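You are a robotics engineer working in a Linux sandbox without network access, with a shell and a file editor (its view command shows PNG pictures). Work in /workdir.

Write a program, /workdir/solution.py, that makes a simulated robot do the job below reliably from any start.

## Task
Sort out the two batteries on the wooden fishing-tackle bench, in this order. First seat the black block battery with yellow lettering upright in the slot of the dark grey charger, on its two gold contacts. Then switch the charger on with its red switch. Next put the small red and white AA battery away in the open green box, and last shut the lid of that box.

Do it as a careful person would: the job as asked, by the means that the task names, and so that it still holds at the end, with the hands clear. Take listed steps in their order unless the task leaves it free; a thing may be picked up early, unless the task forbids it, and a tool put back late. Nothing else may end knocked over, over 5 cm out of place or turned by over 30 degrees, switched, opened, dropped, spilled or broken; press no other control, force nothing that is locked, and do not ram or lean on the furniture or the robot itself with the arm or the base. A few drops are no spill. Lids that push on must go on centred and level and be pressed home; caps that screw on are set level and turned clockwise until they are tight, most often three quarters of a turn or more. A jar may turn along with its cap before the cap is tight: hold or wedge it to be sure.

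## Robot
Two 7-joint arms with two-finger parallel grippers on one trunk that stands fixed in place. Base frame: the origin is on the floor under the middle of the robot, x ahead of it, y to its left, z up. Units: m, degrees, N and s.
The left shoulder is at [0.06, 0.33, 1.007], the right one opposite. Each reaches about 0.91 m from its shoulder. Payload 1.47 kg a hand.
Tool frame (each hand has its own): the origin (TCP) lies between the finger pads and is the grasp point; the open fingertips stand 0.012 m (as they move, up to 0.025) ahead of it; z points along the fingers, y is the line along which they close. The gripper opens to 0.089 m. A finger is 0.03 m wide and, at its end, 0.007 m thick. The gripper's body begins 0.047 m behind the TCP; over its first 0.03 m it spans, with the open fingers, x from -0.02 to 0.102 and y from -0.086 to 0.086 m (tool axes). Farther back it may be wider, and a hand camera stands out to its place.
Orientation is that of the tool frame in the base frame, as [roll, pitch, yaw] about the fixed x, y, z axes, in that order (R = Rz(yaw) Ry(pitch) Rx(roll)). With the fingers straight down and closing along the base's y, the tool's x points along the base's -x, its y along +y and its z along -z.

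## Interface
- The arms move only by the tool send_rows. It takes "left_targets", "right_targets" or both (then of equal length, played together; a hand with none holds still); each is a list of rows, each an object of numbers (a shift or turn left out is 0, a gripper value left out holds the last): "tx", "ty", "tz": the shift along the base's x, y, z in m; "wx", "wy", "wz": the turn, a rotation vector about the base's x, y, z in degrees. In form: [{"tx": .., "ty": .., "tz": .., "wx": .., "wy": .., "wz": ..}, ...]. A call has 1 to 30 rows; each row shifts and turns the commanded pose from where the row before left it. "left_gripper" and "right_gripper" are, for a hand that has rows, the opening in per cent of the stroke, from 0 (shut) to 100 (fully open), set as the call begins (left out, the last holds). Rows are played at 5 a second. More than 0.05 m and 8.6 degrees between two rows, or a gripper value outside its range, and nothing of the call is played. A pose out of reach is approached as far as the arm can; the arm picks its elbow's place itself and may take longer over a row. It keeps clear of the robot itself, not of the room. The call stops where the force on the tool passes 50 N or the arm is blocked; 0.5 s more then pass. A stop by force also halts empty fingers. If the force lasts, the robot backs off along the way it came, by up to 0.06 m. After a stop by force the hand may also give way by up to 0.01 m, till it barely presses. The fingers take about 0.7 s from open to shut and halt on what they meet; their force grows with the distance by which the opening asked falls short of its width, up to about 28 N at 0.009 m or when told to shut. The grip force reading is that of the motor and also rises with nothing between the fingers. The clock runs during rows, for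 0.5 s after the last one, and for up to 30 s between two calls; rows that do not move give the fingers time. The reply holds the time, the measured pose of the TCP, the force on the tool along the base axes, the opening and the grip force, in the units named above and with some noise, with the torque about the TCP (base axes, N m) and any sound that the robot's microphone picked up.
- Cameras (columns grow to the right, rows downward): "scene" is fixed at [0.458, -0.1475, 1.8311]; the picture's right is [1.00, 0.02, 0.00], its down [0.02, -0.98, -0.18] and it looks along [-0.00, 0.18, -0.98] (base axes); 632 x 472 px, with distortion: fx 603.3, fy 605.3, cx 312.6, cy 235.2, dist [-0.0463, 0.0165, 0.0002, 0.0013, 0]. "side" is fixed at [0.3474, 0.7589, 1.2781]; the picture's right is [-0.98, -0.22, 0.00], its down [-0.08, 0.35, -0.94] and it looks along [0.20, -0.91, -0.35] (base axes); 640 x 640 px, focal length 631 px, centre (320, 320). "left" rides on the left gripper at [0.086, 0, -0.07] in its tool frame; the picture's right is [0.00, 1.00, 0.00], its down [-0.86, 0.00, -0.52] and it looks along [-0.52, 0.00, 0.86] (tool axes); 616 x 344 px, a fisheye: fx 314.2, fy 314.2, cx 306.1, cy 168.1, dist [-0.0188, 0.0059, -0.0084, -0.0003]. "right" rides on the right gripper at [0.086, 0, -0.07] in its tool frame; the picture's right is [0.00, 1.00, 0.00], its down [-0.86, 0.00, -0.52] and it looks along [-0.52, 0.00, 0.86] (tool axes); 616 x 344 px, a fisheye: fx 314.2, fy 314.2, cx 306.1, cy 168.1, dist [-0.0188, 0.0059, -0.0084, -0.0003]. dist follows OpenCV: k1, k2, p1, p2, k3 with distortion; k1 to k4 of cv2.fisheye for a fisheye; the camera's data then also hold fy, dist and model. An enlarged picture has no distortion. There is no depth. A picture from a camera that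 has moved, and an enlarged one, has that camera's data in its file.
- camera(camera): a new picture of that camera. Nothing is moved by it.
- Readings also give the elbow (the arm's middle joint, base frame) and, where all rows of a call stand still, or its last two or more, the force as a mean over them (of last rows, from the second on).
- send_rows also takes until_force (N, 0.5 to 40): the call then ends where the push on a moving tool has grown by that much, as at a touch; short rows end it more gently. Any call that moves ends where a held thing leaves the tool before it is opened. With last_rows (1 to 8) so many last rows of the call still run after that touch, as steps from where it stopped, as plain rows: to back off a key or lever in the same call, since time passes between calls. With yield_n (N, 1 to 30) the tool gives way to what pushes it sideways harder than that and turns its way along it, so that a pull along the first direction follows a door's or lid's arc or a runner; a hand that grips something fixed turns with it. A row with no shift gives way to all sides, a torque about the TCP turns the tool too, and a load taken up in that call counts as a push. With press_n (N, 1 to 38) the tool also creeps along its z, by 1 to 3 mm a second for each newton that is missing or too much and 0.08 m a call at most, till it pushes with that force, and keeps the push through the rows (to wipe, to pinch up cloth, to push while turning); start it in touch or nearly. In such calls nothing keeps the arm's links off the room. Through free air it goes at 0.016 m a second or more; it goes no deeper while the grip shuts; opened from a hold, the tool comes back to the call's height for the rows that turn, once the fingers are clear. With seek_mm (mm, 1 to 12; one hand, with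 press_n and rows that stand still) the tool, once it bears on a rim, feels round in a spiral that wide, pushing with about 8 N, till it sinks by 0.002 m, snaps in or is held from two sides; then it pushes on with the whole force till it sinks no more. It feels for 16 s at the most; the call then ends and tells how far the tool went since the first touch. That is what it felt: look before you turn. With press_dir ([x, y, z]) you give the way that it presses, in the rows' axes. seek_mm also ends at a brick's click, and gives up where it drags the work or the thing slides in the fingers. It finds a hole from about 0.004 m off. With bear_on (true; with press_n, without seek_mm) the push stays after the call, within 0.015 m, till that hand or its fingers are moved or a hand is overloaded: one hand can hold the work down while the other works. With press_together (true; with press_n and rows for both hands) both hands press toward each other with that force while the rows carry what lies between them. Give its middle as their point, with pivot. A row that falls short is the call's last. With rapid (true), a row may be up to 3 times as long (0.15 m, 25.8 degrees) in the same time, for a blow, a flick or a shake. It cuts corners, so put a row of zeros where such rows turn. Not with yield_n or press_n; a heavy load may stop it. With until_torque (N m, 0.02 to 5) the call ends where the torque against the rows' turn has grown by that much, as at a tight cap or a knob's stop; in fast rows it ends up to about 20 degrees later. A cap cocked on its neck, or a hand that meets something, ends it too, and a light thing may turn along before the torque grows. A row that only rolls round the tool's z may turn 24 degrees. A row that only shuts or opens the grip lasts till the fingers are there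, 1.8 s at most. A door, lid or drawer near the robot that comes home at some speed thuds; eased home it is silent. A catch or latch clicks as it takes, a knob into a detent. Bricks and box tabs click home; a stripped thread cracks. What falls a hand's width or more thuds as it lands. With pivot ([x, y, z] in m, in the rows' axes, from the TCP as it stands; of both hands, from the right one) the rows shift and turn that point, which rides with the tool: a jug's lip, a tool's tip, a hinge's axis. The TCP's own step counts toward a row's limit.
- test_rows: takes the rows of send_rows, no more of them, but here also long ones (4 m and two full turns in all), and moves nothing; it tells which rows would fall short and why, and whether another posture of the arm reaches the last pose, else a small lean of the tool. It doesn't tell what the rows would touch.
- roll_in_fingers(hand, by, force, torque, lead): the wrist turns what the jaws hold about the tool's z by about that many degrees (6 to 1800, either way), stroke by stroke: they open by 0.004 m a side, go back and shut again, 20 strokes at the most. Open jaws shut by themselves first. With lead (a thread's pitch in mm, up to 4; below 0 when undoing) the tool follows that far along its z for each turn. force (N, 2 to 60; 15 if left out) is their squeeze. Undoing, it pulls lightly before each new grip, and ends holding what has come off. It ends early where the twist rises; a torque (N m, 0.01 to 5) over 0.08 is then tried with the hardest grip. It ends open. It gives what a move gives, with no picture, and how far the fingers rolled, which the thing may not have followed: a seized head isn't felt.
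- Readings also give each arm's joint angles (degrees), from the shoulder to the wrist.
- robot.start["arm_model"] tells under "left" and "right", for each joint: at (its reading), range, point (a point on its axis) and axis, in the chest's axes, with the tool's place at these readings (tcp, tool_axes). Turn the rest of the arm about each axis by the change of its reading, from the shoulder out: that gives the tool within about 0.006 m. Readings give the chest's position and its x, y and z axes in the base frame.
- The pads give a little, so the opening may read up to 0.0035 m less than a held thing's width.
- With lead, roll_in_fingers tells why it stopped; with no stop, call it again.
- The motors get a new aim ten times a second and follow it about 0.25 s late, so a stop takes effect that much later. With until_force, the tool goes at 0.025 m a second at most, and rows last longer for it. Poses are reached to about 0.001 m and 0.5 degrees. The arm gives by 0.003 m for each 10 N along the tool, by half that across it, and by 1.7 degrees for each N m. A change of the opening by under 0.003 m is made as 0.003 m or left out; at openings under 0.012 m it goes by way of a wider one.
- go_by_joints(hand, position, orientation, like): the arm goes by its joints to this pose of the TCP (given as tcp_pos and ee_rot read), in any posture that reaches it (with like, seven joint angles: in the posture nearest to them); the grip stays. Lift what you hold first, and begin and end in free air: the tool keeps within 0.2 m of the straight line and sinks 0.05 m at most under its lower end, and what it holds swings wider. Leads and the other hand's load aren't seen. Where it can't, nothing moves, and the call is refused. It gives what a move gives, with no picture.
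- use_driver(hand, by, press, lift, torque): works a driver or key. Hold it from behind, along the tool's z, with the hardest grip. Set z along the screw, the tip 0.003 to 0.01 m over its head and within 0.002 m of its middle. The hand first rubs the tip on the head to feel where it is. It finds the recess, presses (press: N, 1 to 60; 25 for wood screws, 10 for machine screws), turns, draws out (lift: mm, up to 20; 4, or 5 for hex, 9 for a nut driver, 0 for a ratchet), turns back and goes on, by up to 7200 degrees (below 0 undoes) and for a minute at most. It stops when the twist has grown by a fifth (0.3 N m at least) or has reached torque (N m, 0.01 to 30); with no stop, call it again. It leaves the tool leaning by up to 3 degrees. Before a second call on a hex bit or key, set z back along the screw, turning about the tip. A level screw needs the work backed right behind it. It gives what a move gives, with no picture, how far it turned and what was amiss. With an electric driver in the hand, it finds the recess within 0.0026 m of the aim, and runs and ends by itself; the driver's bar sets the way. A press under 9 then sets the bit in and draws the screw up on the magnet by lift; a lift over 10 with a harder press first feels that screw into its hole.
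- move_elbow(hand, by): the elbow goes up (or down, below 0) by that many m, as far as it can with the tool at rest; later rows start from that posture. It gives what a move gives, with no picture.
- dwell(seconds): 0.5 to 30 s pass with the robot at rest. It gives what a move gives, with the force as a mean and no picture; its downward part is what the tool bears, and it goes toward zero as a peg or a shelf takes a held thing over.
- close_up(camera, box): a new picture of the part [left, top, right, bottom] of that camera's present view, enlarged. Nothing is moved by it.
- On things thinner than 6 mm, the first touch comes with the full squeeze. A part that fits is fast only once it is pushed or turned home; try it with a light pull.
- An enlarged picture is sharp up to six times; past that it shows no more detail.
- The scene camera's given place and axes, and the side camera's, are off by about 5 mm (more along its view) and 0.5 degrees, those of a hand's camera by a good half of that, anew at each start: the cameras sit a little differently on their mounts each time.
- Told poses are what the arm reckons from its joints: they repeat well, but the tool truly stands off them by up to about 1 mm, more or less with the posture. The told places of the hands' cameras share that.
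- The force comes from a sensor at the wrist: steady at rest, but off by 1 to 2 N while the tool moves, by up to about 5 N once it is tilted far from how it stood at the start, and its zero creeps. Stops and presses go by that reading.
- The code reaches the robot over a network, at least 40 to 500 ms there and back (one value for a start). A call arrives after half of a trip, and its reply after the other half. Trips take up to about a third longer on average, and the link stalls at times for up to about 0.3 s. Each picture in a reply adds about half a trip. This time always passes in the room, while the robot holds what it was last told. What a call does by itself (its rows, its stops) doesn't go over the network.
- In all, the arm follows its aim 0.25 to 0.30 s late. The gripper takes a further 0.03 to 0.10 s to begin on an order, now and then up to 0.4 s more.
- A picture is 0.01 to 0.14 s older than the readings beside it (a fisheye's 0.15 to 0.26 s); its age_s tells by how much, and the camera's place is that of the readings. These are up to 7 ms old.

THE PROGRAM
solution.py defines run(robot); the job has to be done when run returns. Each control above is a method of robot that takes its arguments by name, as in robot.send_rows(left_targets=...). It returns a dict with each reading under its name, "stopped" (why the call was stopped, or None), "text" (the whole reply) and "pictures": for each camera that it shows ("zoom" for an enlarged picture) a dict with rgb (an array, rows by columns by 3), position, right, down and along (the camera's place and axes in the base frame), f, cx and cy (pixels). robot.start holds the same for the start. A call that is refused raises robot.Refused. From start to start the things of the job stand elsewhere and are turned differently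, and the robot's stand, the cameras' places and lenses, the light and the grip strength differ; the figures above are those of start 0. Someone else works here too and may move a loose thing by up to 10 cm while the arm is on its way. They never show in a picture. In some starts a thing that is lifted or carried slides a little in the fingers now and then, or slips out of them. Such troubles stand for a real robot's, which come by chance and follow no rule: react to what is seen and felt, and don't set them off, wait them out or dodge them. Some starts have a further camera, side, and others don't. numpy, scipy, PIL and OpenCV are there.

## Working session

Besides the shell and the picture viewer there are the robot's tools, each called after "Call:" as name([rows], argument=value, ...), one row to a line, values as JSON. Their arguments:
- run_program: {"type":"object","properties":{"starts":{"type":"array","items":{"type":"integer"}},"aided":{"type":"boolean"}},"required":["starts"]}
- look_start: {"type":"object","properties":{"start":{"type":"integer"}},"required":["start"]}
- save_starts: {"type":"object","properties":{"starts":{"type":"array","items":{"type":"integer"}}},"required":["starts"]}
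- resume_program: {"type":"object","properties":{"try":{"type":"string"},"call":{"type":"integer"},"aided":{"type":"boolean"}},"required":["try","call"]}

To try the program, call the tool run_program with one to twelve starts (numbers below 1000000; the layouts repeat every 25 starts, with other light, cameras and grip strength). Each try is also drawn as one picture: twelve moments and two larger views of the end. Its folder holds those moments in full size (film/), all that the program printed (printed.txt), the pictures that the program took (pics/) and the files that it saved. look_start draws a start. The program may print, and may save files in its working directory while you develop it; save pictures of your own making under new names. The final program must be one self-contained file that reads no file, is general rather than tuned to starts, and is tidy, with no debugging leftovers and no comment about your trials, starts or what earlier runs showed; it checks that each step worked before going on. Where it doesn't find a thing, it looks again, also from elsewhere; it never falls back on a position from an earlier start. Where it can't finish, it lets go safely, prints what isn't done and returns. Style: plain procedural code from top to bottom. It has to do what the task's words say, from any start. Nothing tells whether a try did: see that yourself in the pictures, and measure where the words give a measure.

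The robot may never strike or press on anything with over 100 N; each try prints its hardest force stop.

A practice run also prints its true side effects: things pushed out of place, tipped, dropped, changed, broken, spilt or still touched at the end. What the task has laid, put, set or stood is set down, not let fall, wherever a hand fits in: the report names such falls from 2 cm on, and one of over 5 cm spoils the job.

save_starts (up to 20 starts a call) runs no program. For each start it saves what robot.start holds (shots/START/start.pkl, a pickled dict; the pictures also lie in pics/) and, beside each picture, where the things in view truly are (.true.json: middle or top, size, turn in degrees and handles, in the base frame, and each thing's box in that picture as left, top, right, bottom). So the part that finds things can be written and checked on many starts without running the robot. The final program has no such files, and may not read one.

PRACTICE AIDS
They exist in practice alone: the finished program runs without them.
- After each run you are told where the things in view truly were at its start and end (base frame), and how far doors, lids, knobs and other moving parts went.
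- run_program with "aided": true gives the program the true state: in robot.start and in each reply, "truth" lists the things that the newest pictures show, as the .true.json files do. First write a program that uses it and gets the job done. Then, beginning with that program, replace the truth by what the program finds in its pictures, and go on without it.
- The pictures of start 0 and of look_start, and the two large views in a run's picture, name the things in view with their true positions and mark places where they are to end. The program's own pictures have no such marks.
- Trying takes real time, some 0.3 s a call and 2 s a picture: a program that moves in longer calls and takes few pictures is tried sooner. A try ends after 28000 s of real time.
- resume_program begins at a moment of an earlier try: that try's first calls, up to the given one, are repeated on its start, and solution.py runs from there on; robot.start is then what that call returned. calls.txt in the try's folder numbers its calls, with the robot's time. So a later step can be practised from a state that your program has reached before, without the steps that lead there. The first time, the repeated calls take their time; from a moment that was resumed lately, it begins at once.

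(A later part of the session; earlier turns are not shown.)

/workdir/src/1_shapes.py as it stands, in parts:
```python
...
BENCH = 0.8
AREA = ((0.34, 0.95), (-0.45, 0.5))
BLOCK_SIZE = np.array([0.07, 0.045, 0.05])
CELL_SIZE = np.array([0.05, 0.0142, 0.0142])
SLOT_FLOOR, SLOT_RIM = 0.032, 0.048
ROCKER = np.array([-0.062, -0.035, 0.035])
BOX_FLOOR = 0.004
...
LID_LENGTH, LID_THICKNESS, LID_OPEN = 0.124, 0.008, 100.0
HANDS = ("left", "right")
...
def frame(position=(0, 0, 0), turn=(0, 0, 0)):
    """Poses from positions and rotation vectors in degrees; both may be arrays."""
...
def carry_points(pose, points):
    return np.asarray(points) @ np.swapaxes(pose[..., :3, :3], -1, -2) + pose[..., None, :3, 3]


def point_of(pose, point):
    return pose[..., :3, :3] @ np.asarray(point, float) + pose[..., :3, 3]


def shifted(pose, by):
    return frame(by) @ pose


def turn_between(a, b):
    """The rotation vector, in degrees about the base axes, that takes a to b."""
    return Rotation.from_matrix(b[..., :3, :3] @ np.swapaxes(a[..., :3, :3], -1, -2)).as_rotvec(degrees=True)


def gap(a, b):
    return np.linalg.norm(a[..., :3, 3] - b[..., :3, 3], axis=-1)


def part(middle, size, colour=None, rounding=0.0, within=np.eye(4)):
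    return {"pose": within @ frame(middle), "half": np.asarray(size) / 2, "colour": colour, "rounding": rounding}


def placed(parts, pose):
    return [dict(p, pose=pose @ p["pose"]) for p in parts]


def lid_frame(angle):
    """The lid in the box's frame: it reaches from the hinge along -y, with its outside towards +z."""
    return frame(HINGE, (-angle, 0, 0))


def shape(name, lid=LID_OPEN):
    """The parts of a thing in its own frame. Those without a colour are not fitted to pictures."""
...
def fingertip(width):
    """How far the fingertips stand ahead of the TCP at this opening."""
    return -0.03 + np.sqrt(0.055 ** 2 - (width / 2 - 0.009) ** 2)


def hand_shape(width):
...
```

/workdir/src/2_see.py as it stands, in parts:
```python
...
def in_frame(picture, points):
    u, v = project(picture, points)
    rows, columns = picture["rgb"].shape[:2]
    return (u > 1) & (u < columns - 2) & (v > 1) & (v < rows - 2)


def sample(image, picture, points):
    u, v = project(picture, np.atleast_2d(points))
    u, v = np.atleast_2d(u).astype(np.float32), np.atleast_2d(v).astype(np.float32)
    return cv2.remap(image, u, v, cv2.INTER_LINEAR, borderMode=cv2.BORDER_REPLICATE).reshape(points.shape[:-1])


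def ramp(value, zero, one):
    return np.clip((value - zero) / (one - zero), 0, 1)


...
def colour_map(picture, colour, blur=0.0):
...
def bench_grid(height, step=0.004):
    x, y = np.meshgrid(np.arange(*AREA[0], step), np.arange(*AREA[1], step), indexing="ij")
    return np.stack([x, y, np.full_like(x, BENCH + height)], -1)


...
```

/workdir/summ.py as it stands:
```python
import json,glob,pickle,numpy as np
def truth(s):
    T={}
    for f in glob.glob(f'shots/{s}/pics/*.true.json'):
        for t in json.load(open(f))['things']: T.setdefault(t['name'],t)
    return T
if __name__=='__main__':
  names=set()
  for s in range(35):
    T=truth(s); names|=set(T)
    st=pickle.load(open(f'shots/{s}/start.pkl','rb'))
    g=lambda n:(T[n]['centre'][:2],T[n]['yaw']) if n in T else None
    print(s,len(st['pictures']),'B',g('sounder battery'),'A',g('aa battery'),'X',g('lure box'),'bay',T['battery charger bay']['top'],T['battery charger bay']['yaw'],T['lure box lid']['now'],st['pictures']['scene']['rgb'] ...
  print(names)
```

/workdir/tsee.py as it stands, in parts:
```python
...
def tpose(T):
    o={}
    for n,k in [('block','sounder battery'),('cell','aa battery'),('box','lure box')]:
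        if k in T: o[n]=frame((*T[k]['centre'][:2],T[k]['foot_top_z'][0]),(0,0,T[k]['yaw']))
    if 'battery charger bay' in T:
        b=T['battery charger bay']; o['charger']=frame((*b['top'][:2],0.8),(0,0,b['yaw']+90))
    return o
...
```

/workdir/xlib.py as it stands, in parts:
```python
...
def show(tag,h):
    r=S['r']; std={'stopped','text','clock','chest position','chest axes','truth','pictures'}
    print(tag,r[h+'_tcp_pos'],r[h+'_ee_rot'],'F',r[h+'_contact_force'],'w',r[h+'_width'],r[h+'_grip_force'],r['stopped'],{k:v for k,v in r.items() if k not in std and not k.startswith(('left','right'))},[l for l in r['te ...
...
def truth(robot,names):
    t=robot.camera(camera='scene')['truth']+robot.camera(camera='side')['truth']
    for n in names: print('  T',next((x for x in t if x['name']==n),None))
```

View /workdir/pics/m.png

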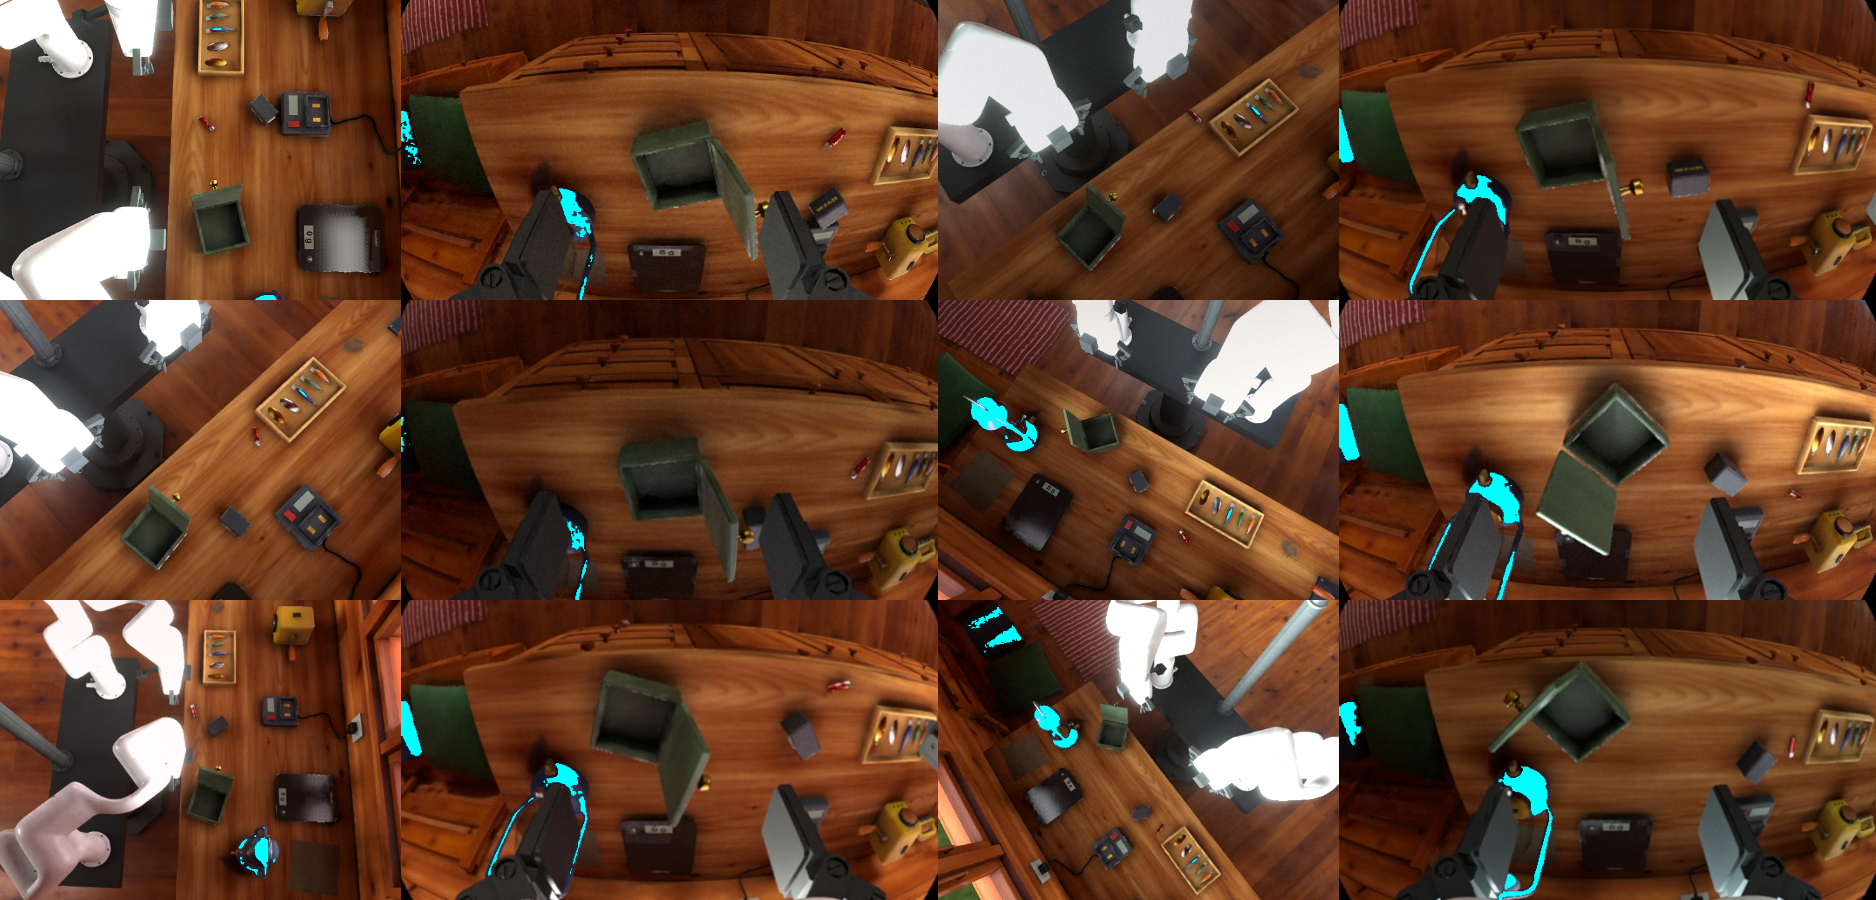

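```bash
cd /workdir; cat >> src/1_shapes.py <<'E'


def solids(name, pose, lid=LID_OPEN):
    """The parts that a hand can meet and that hide things: like the shape, but the box is hollow."""
    parts = shape(name, lid)
    if name == "box":
        parts[:1] = [part((0, 0.057, 0.025), (0.12, 0.006, 0.05), "green", 0, frame(turn=(0, 0, turn)))
                     for turn in (0, 90, 180, 270)]
    return placed(parts, pose)


def obstacles(job, without=()):
    return [box for name, pose in job["things"].items() if name not in without
            for box in solids(name, pose, job["lid"])]
E
cat >> src/2_see.py <<'E'


def find_lantern(pictures):
    """The place where the lantern's blue foot, side tubes and cap show in most pictures, or None."""
    ring = [(0.04 * np.cos(a), 0.04 * np.sin(a), 0.04) for a in np.arange(8) * np.pi / 4]
    tubes = [(0, y, z) for y in (-0.075, 0.075) for z in (0.1, 0.15, 0.2)]
    cap = [(0, 0, z) for z in (0.25, 0.27, 0.29, 0.31)]
    x, y = np.meshgrid(np.arange(*AREA[0], 0.01), np.arange(-0.65, 0.65, 0.01))
    places = np.stack([x.ravel(), y.ravel(), np.full(x.size, BENCH)], -1)
    points = places[:, None] + np.array(ring + tubes + cap)
    votes = [(sample(colour_map(p, "blue", 3), p, points) * in_frame(p, points)).mean(1) for p in pictures]
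    total = np.sqrt(votes).sum(0)
    return frame(places[total.argmax()]) if total.max() > 0.5 else None


def bare_wood(picture):
    """Places on the bench and how far plain wood reaches around each."""
    grid = bench_grid(0)
    light = sample(colour_map(picture, "light"), picture, grid)
    edges = ndimage.gaussian_gradient_magnitude(light, 1) > 0.12
    wood = (sample(colour_map(picture, "wood"), picture, grid) > 0.5) & in_frame(picture, grid) & ~edges
    wood[[0, -1]] = wood[:, [0, -1]] = False
    room = ndimage.distance_transform_edt(wood) * 0.004
    return grid[::5, ::5].reshape(-1, 3), room[::5, ::5].ravel()
E
cat > src/3_plan.py <<'E'


# ---------------------------------------------------------------- planning

DOWN = frame(turn=(180, 0, 0))
ENOUGH = 0.03


def heading(job, hand, position):
    way = position - job["arms"][hand]["points"][0]
    return np.degrees(np.arctan2(way[..., 1], way[..., 0]))


def to_coordinates(job, hand, pose):
    """A tool pose as place, lean and turn, the turn counted so that it never passes the wrist's stop."""
    axis = np.cross([0, 0, -1], pose[..., :3, 2])
    sine = np.linalg.norm(axis, axis=-1, keepdims=True) + 1e-9
    lean = axis / sine * np.degrees(np.arctan2(sine, -pose[..., 2:3, 2]))
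    upright = frame(turn=-lean) @ pose
    ahead = heading(job, hand, pose[..., :3, 3])
    yaw = ahead + (np.degrees(np.arctan2(upright[..., 1, 0], upright[..., 0, 0])) - ahead + 180) % 360 - 180
    return np.concatenate([pose[..., :3, 3], lean[..., :2], yaw[..., None]], -1)


def from_coordinates(c):
    c = np.asarray(c, float)
    zero = np.zeros_like(c[..., :1])
    lean, turn = np.concatenate([c[..., 3:5], zero], -1), np.concatenate([zero, zero, c[..., 5:]], -1)
    return frame(c[..., :3], lean) @ frame(turn=turn) @ DOWN


def interpolate(job, hand, poses, step=0.03, turn=7.0):
    """Poses along the way through these, at most a step and a turn apart, without the first."""
    stations, between = to_coordinates(job, hand, np.array(poses)), []
    for a, b in zip(stations, stations[1:]):
        count = max(np.linalg.norm(b[:3] - a[:3]) / step, np.linalg.norm(b[3:] - a[3:]) / turn)
        between += list(np.linspace(a, b, int(count) + 2)[1:])
    return from_coordinates(between)


def read_arm(start, hand):
    model, chest = start["arm_model"][hand], np.array(start["chest position"])
    tool = frame(chest + model["tcp"])
    tool[:3, :3] = np.array(model["tool_axes"]).T
    axes = np.array(model["axis"])
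    return {"at": np.array(model["at"]), "range": np.array(model["range"]), "points": chest + model["point"],
            "axes": axes / np.linalg.norm(axes, axis=1, keepdims=True), "tool": tool}


def arm_at(arm, joints):
    """The tool's pose and each joint's place and axis, for many sets of joint angles."""
    pose, points, axes = np.tile(np.eye(4), (len(joints), 1, 1)), [], []
    for point, axis, angle in zip(arm["points"], arm["axes"], (joints - arm["at"]).T):
        points.append(point_of(pose, point))
        axes.append(pose[:, :3, :3] @ axis)
        pose = pose @ frame(point, angle[:, None] * axis) @ frame(-point)
    return pose @ arm["tool"], np.stack(points, 1), np.stack(axes, 1)


def solve_arm(job, hand, poses):
    """Elbow-up joint angles for many tool poses, and whether each is reached with room to spare."""
    arm = job["arms"][hand]
    ahead = heading(job, hand, poses[:, :3, 3])
    joints = np.tile([0.0, 10, 0, 90, 0, 70, 0], (len(poses), 1))
    joints[:, 0] = ahead * np.sign(arm["axes"][0, 2])
    joints[:, 6] = (to_coordinates(job, hand, poses)[:, 5] - ahead) * np.sign(arm["axes"][6, 2])
    for _ in range(14):
        tool, points, axes = arm_at(arm, joints)
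        miss = np.hstack([poses[:, :3, 3] - tool[:, :3, 3], 0.3 * np.radians(turn_between(tool, poses))])
        jacobian = np.concatenate([np.cross(axes, tool[:, None, :3, 3] - points), 0.3 * axes], -1)
        jacobian[:, 2] = 0
        normal = np.swapaxes(jacobian, 1, 2) @ jacobian + 2e-4 * np.eye(6)
        change = np.degrees(jacobian @ np.linalg.solve(normal, miss[..., None]))[..., 0]
        joints += change / np.maximum(1, np.abs(change).max(1, keepdims=True) / 25)
    inside = np.all((joints > arm["range"][:, 0] + 12) & (joints < arm["range"][:, 1] - 12), 1)
    easy = (joints[:, 3] < 138) & (np.abs(joints[:, 4]) < 100) & (joints[:, 5] > 8) & (joints[:, 5] < 130)
    return joints, inside & easy & (np.linalg.norm(miss, axis=1) < 0.002)


def surface_points(parts, spacing=0.012):
    clouds = []
    for box in parts:
        ticks = [np.linspace(-h, h, int(2 * h / spacing) + 2) for h in box["half"]]
        points = np.stack(np.meshgrid(*ticks), -1).reshape(-1, 3)
        clouds.append(carry_points(box["pose"], points[np.any(np.isclose(np.abs(points), box["half"]), 1)]))
    return np.vstack(clouds)


def distance_to(boxes, points):
    distance = np.full(points.shape[:-1], np.inf)
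    for box in boxes:
        local = (points - box["pose"][:3, 3]) @ box["pose"][:3, :3]
        over = np.abs(local) - (box["half"] - box["rounding"])
        outside = np.sqrt(np.sum(np.maximum(over, 0) ** 2, -1))
        distance = np.minimum(distance, outside + np.minimum(over.max(-1), 0) - box["rounding"])
    return distance


def clearance(job, hand, poses, width, boxes, held=()):
    """For each tool pose, the room left around hand, load and forearm; -1 where it is out of reach."""
    flat = poses.reshape(-1, 4, 4)
    joints, reached = solve_arm(job, hand, flat)
    room = np.full(len(flat), -1.0)
    if reached.any():
        _, points, axes = arm_at(job["arms"][hand], joints[reached])
        forearm = axes[:, 4] * np.sign(np.sum(axes[:, 4] * (points[:, 3] - points[:, 5]), 1, keepdims=True))
        links = points[:, 5:6] + np.linspace(0, 0.33, 12)[:, None] * forearm[:, None]
        wrist = carry_points(flat[reached], [(0, 0, z) for z in (-0.19, -0.22, -0.25, -0.28)])
        cloud = surface_points(hand_shape(width) + list(held))
        body = carry_points(flat[reached], cloud[cloud[:, 2] < -0.06])
        room[reached] = np.min([distance_to(boxes, carry_points(flat[reached], cloud)).min(1),
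                                distance_to(boxes, links).min(1) - 0.065, distance_to(boxes, wrist).min(1) - 0.045,
                                body[..., 2].min(1) - BENCH - 0.025], 0)
    return np.minimum(room, ENOUGH).reshape(poses.shape[:-2])


def awkwardness(job, hand, poses):
    """A small cost, in metres of clearance, for a stretched arm and a bent or twisted wrist."""
    joints, _ = solve_arm(job, hand, poses.reshape(-1, 4, 4))
    cost = (joints[:, 4] / 100) ** 2 + (joints[:, 6] / 160) ** 2 + 2 * ramp(joints[:, 3], 115, 138) + ramp(joints[:, 5], 30, 8)
    return 0.002 * cost.reshape(poses.shape[:-2])


def route(job, hand, start, goal, width, boxes, held=()):
    """The shortest clear way between two tool poses; a load is kept low. None if there is none."""
    ends = clearance(job, hand, np.array([start, goal]), width, boxes, held)
    a, b = to_coordinates(job, hand, np.array([start, goal]))
    across = np.cross(b[:3] - a[:3], [0, 0, 1])
    across /= np.linalg.norm(across) + 1e-9
    ways = [[a, b]]
    for height, aside, (first, second), turn in itertools.product(
            np.arange(min(a[2], b[2]), 1.16, 0.035), (0, -0.06, 0.06, -0.12, 0.12, -0.18, 0.18),
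            ((0, 1), (0.25, 0.75), (0.4, 1), (0, 0.6)), ((0, 1), (0, 0), (1, 1), (0.5, 0.5))):
        stops = [np.concatenate([a[:3] + share * (b[:3] - a[:3]) + aside * across, a[3:] + t * (b[3:] - a[3:])])
                 for share, t in zip((first, second), turn)]
        for stop in stops:
            stop[2] = height
        ways.append([a, *stops, b])

    def cost(way):
        way = np.array(way)
        lengths = np.linalg.norm(np.diff(way * [1, 1, 1, 0.001, 0.001, 0.001], axis=0), axis=1)
        return lengths @ (1 + (25 if held else 0) * ((way[1:, 2] + way[:-1, 2]) / 2 - min(a[2], b[2])))

    ways.sort(key=cost)
    best, best_margin = None, -0.015
    for first in range(0, len(ways), 24):
        paths = [interpolate(job, hand, from_coordinates(way), 0.025, 12) for way in ways[first:first + 24]]
        poses = np.concatenate(paths)
        wanted = np.minimum(np.where(ends[0] < -0.5, 0.022, ends[0]) - 0.002 + 0.2 * gap(poses, start),
                            ends[1] - 0.002 + 0.2 * gap(poses, goal))
        margins = clearance(job, hand, poses, width, boxes, held) - np.minimum(wanted, 0.022)
        margins[gap(poses, start) < 0.01] = 0
        for way, margin in zip(ways[first:], np.split(margins, np.cumsum([len(p) for p in paths])[:-1])):
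            if margin.min() >= 0:
                return list(from_coordinates(way))[1:]
            if margin.min() > best_margin:
                best, best_margin = list(from_coordinates(way))[1:], margin.min()
        if best is not None and first >= 480:
            break
    return best


def grasp(yaw, tilt, across, lowest, back):
    """A tool pose in a thing's frame: leaning about the closing line, with the fingers' lowest corner at a height."""
    angle = np.radians(tilt)
    height = lowest + fingertip(across) * np.cos(angle) + 0.015 * abs(np.sin(angle))
    return frame(turn=(0, 0, yaw)) @ frame((-back, 0, height), (0, -tilt, 0)) @ DOWN


def grasps(name):
    """The ways to take a thing: tool pose in its frame, width held, opening before, and a cost."""
    ways = []
    if name == "block":
        for yaw, tilt in itertools.product((0, 90, 180, 270), (-15, 0, 15, 25, 30, 35, 40, 45)):
            across = BLOCK_SIZE[0 if yaw % 180 else 1]
            ways.append({"pose": grasp(yaw, tilt, across, 0.021, 0.008 * np.sin(np.radians(tilt))), "across": across,
                         "opening": min(across + 0.026, 0.0887), "cost": 0.0001 * abs(tilt - 33)})
    else:
        for yaw, tilt in itertools.product((0, 180), (-20, -10, 0, 10, 20, 30)):
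            angle = np.radians(tilt)
            back = 0.025 * np.sin(angle) - np.sign(tilt) * np.interp(abs(tilt), (10, 20, 30), (0, 0.007, 0.009))
            ways.append({"pose": grasp(yaw, tilt, CELL_SIZE[1], 0.002, back), "across": CELL_SIZE[1],
                         "opening": 0.034, "cost": 0.00025 * abs(tilt)})
    return ways


def backed_off(poses, distance, slant):
    """Tool poses moved away from the work: straight up (slant 0) or back along the fingers (slant 1)."""
    way = np.array([0, 0, 1 - slant]) - slant * poses[..., :3, 2]
    return shifted(poses, distance * way / way[..., 2:])


def access(job, hand, name, poses, boxes, slants=(0,)):
    """For each pose of a thing and each grasp: the clearance on the way in, its merit, and the best slant."""
    ways = grasps(name)
    tools = np.asarray(poses)[:, None] @ np.array([way["pose"] for way in ways])
    rooms = np.zeros((len(slants),) + tools.shape[:2])
    for opening in {way["opening"] for way in ways}:
        which = np.array([way["opening"] == opening for way in ways])
        for i, slant in enumerate(slants):
            line = np.array([backed_off(tools[:, which], d, slant) for d in (0, 0.025, 0.05, 0.08)])
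            rooms[i][:, which] = clearance(job, hand, line, opening, boxes).min(0)
    room = rooms.max(0)
    merit = np.minimum(room, 0.02) - awkwardness(job, hand, tools) - [way["cost"] for way in ways]
    return room, np.where(room > 0.003, merit, -1), np.array(slants)[rooms.argmax(0)]


def plan_transfer(job, name, pose, goals, around_goal):
    """The best way for one hand to bring a thing from this pose to one of the goals, or None."""
    best = None
    for hand in HANDS:
        room, merit, slant = (v[0] for v in access(job, hand, name, [pose], obstacles(job, [name]), (0, 1)))
        if merit.max() < -0.5:
            continue
        goal_room, goal_merit, _ = access(job, hand, name, goals, around_goal)
        total = merit + goal_merit
        goal, way = np.unravel_index(total.argmax(), total.shape)
        if total.max() > -0.5 and (best is None or total.max() > best["merit"]):
            best = dict(grasps(name)[way], hand=hand, goal=goals[goal], slant=slant[way], merit=total.max(),
                        room=min(room[way], goal_room[goal, way]))
    return best


def plan_delivery(job, name, goals, around_goal):
    """A transfer straight to a goal if there is room for it, else to a free spot from where there is."""
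    pose = job["things"][name]
    direct = plan_transfer(job, name, pose, goals, around_goal)
    if direct and direct["room"] >= 0.012:
        return dict(direct, final=True)
    boxes = obstacles(job, [name])
    places, wood = job["bare"]
    free = np.minimum(wood + 0.03, distance_to(boxes, places + (0, 0, 0.03)))
    handy = np.linalg.norm(places[:, :2] - (0.54, 0.03), axis=1)
    order = np.argsort(handy + 0.3 * np.linalg.norm(places - pose[:3, 3], axis=1) - 3 * np.minimum(free, 0.12))
    onward = [access(job, hand, name, goals, around_goal)[0].max(0) for hand in HANDS]
    best, tried = direct and dict(direct, final=True), []
    for place in places[order][free[order] > 0.075]:
        if len(tried) == 6 or best and best["room"] >= 0.012:
            break
        if any(np.linalg.norm(place - other) < 0.05 for other in tried):
            continue
        tried.append(place)
        spots = frame(place, [(0, 0, yaw) for yaw in range(0, 360, 20)])
        later = np.max([np.minimum(access(job, hand, name, spots, boxes)[0], room).max(1)
                        for hand, room in zip(HANDS, onward)], 0)
        good = later > max(0.003, min(later.max() - 0.002, 0.02))
        plan = good.any() and plan_transfer(job, name, pose, spots[good], boxes)
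        if plan and (not best or min(plan["room"], later.max()) > best["room"] + 0.003):
            best = dict(plan, final=False, room=min(plan["room"], later.max()))
    return best


def slot_poses(job):
    return job["things"]["charger"] @ frame((0, 0, SLOT_FLOOR), [(0, 0, 90), (0, 0, -90)])


def box_poses(job):
    return job["things"]["box"] @ np.array([frame((0, y, BOX_FLOOR), (0, 0, yaw))
                                            for y in (0, -0.015) for yaw in range(0, 360, 15)])


def plan_rocker(job):
    """The hand, and its pose in the charger's frame, for touching the raised end of the rocker."""
    options = []
    for hand, yaw, lean in itertools.product(HANDS, (-90, 90), (20, 25, 30, 35)):
        tool = frame(turn=(0, -lean, 0)) @ frame(turn=(0, 0, yaw)) @ DOWN
        edge = min((point_of(tool, (0, side, fingertip(0))) for side in (-0.007, 0.007)), key=lambda p: p[2])
        tool = shifted(tool, ROCKER + (0.009, 0, 0.0055) - edge)
        line = shifted(job["things"]["charger"] @ tool, [(0, 0, up) for up in (-0.004, 0.03, 0.06)])
        room = clearance(job, hand, line, 0, obstacles(job, ["charger"])).min()
        merit = min(room, 0.012) - awkwardness(job, hand, line).max() - 0.0001 * abs(lean - 25)
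        options.append((merit if room > 0.003 else -1, hand, tool))
    merit, hand, tool = max(options, key=lambda option: option[0])
    return (hand, tool) if merit > -1 else None


CAGE = 0.05


def cage_pose(angle, offset, yaw, forward, sideways):
    """A tool pose in the box's frame with the lid's edge between the fingers, resting on the front one."""
    lean = forward * ramp(angle, 80, 30)
    tool = frame(turn=(lean, 0, 0)) @ frame(turn=(0, sideways, 0)) @ frame(turn=(0, 0, yaw)) @ DOWN
    front = -np.sign(tool[1, 1]) * CAGE / 2
    tip = min((point_of(tool, (x, front, fingertip(CAGE))) for x in (0, -0.015, 0.015)), key=lambda p: round(p[2], 4))
    a, b = np.radians(min(angle, 60)), np.radians(lean)
    under_rear_finger = CAGE * (np.sin(b) + np.cos(b) * np.tan(a)) - LID_THICKNESS / np.cos(a) - 0.003
    depth = min(0.017, under_rear_finger, LID_LENGTH * np.sin(a) - 0.004)
    edge = point_of(lid_frame(angle), (offset, -LID_LENGTH, -LID_THICKNESS))
    target = edge + depth * np.array([0, np.tan(b), -1])
    tip[0] = point_of(tool, (0, 0, fingertip(CAGE)))[0]
    return shifted(tool, target - tip)


def plan_lid(job):
    """The hand, and its poses in the box's frame, for taking the lid's edge and lowering it."""
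    box, options = job["things"]["box"], []
    angles = [job["lid"] - 9] + [a for a in range(85, 0, -5) if a < job["lid"] - 9]
    for offset, yaw, forward, sideways in itertools.product((-0.036, 0.036), (0, 180), (20, 10, 0, -10), (0, -15, 15, -30, 30)):
        arc = np.array([cage_pose(angle, offset, yaw, forward, sideways) for angle in angles])
        line = box @ np.concatenate([[shifted(arc[0], (0, 0, 0.04))], arc[::3], arc[-1:]])
        knob = solids("box", box, 30)[-1:]
        past_knob = distance_to(knob, carry_points(box @ cage_pose(30, offset, yaw, forward, sideways),
                                                   surface_points(hand_shape(CAGE)))).min()
        for hand in HANDS:
            room = clearance(job, hand, line, CAGE, obstacles(job, ["box", "cell"])).min()
            merit = min(room, 0.025) + min(past_knob, 0.008) + 0.0003 * forward - 0.0002 * abs(sideways)
            options.append((merit - awkwardness(job, hand, line).max() if room > 0.008 else -1, hand, arc))
    merit, hand, arc = max(options, key=lambda option: option[0])
    return (hand, arc) if merit > -1 else None
E
cat > tplan.py <<'E'
from tsee import *
exec(open('src/3_plan.py').read())
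def mkjob(s):
    st=pickle.load(open(f'shots/{s}/start.pkl','rb')); TT=truth(s)
    job={'arms':{h:read_arm(st,h) for h in HANDS},'things':tpose(TT),'lid':100.0,'bare':bare_wood(st['pictures']['scene'])}
    lt=np.add(TT['battery charger bay']['top'],[-.13,-.53,-.032])
    L=find_lantern([st['pictures'][c] for c in ('scene','left','right')]); job['things']['lantern']=frame(lt)
    return job,(None if L is None else ((L[:2,3]-lt[:2])*1000).round())
def desc(job,p):
    if not p: return 'NONE'
    c=to_coordinates(job,p['hand'],p['goal']@p['pose'])
    return f"{p['hand'][0]} {'fin' if p['final'] else 'STG'} room{p['room']*1000:.0f} sl{p['slant']} w{p['across']*1000:.0f} goal{c[:2].round(2)}{c[3:].round()}"
if __name__=='__main__':
  for s in range(int(sys.argv[1]),int(sys.argv[2])):
    job,le=mkjob(s); t0=time.time(); line=f'{s} lant{le} B:'
    for k in range(3):
        p=plan_delivery(job,'block',slot_poses(job),obstacles(job,['block','charger'])); line+=' '+desc(job,p)
        if not p: break
        job['things']['block']=p['goal']
        if p['final']: break
    r=plan_rocker(job); line+=f" | R {r and r[0][0]} | C:"
    for k in range(3):
        p=plan_delivery(job,'cell',box_poses(job),obstacles(job,['cell'])); line+=' '+desc(job,p)
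        if not p: break
        job['things']['cell']=p['goal']
        if p['final']: break
    r=plan_lid(job); line+=f" | L {r and r[0][0]} {r and to_coordinates(job,r[0],r[1][-1])[3:5].round()}"
    print(line,f'{time.time()-t0:.0f}s',flush=True)
E
export OMP_NUM_THREADS=1 OPENBLAS_NUM_THREADS=1; python tplan.py 0 13 > o1 2>&1 & python tplan.py 13 25 > o2 2>&1; wait; cat o1 o2
```

```text
0 lant[-40.  50.] B: l fin room18 sl0 w70 goal[0.77 0.15][ -0. -35.   0.] | R r | C: l fin room10 sl0 w14 goal[ 0.52 -0.17][ -0.   0. -76.] | L r [20.  0.] 34s
1 lant[-10.  20.] B: l fin room28 sl0 w45 goal[0.77 0.16][-40.  -0. -90.] | R r | C: l fin room10 sl1 w14 goal[ 0.5  -0.14][ -0.   0. -48.] | L r [20.  0.] 32s
2 lant[-20.  30.] B: r STG room15 sl0 w70 goal[0.54 0.11][ -6. -34. -10.] l fin room30 sl0 w45 goal[0.77 0.16][-40.  -0. -90.] | R r | C: r fin room10 sl0 w14 goal[ 0.54 -0.12][  0.   0. -96.] | L r [20.  0.] 40s
3 lant[0. 0.] B: l fin room21 sl0 w70 goal[0.77 0.15][ -0. -25.   0.] | R r | C: r fin room10 sl0 w14 goal[ 0.51 -0.21][ -0.   0. -79.] | L r [20.  0.] 32s
4 lant[-20.  10.] B: l fin room30 sl0 w70 goal[0.77 0.15][ -0. -30.  -0.] | R r | C: r fin room10 sl0 w14 goal[ 0.55 -0.15][ -0.   0. -70.] | L r [10.  0.] 34s
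5 lant[-10.  10.] B: l fin room30 sl0 w70 goal[0.82 0.2 ][ -0. -30.  -0.] | R l | C: l fin room10 sl0 w14 goal[ 0.56 -0.13][ -0.   0. -82.] | L r [20.  0.] 25s
6 lant[-10.  10.] B: l fin room30 sl0 w45 goal[0.77 0.16][-40.   0. -90.] | R r | C: r fin room10 sl0 w14 goal[ 0.44 -0.05][ 0. -0. 97.] | L r [20. -0.] 33s
7 lant[  0. -10.] B: l fin room30 sl0 w45 goal[0.77 0.16][-40.   0. -90.] | R r | C: l fin room8 sl0 w14 goal[ 0.48 -0.13][   0.   -0. -209.] | L r [20. -0.] 25s
8 lant[-20.  20.] B: l fin room30 sl0 w45 goal[0.77 0.16][-40.   0. -90.] | R l | C: r fin room10 sl0 w14 goal[ 0.64 -0.06][  0.   0. -93.] | L r [20.  0.] 33s
9 lant[-20.  20.] B: l fin room24 sl0 w70 goal[0.77 0.15][ -0. -25.  -0.] | R r | C: r fin room10 sl0 w14 goal[ 0.49 -0.11][ -0.   0. -83.] | L l [20.  0.] 33s
10 lant[-10.  10.] B: l fin room30 sl0 w70 goal[0.77 0.15][ -0. -25.   0.] | R r | C: r fin room9 sl0 w14 goal[ 0.57 -0.22][   6.   -8. -142.] | L l [ 18. -31.] 29s
11 lant[0. 0.] B: l fin room23 sl0 w70 goal[0.77 0.15][ -0. -25.  -0.] | R r | C: r fin room10 sl0 w14 goal[ 0.6  -0.03][-0. -0. 85.] | L r [20. -0.] 36s
12 lant[-10.  10.] B: l fin room30 sl0 w70 goal[0.77 0.1 ][ -0. -30.   0.] | R r | C: l fin room8 sl0 w14 goal[ 0.57 -0.17][-0.  0. -3.] | L r [20.  0.] 29s
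13 lant[-20.  20.] B: l fin room30 sl0 w70 goal[0.77 0.15][ -0. -30.  -0.] | R r | C: l fin room10 sl0 w14 goal[ 0.45 -0.2 ][   0.    0. -110.] | L l [20.  0.] 25s
14 lant[-10.  20.] B: l fin room30 sl0 w70 goal[0.77 0.2 ][ -0. -30.  -0.] | R l | C: r fin room10 sl0 w14 goal[ 0.47 -0.18][   0.    0. -107.] | L l [20.  0.] 31s
15 lant[-10.  10.] B: l fin room20 sl1 w45 goal[0.77 0.21][-40.  -0. -90.] | R l | C: r fin room10 sl0 w14 goal[ 0.58 -0.1 ][ 2. 10. -9.] | L r [20.  0.] 29s
16 lant[-10.  10.] B: NONE | R r | C: l fin room10 sl0 w14 goal[ 0.45 -0.16][   0.   -0. -203.] | L r [ 20. -15.] 61s
17 lant[-10.  10.] B: l fin room30 sl0 w70 goal[0.77 0.2 ][ -0. -30.  -0.] | R l | C: l fin room10 sl0 w14 goal[ 0.47 -0.19][-0. -0. 41.] | L l [20. -0.] 33s
18 lant[ 0. 10.] B: l fin room30 sl0 w70 goal[0.77 0.15][ -0. -30.   0.] | R r | C: l fin room10 sl0 w14 goal[ 0.43 -0.22][  -5.   -9. -208.] | L r [ 20. -15.] 31s
19 lant[-20.  10.] B: l fin room30 sl0 w70 goal[0.82 0.1 ][ -0. -30.   0.] | R l | C: r fin room10 sl0 w14 goal[ 0.66 -0.12][  0.  -0. 128.] | L r [20. -0.] 31s
20 lant[-10.  10.] B: l fin room30 sl0 w45 goal[0.77 0.16][-40.  -0. -90.] | R r | C: l fin room10 sl0 w14 goal[ 0.47 -0.18][   0.    0. -148.] | L l [20.  0.] 26s
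21 lant[-10.  10.] B: l fin room30 sl0 w70 goal[0.77 0.15][ -0. -30.  -0.] | R r | C: l fin room10 sl0 w14 goal[ 0.47 -0.21][   0.    0. -159.] | L l [ 20. -15.] 31s
22 lant[-30.  50.] B: l fin room30 sl0 w70 goal[0.77 0.15][ -0. -25.  -0.] | R r | C: l fin room10 sl0 w14 goal[ 0.53 -0.2 ][-0.  0. -4.] | L r [20.  0.] 32s
23 lant[-10.   0.] B: l fin room6 sl0 w70 goal[0.76 0.15][ -0. -45.  -0.] | R r | C: l fin room10 sl0 w14 goal[ 0.49 -0.23][  0.   0. -99.] | L l [-0.  0.] 91s
24 lant[-30.  30.] B: l fin room28 sl0 w45 goal[0.77 0.16][-40.   0. -90.] | R r | C: r fin room10 sl0 w14 goal[ 0.61 -0.14][ -0.   0. -67.] | L r [10.  0.] 40s
```

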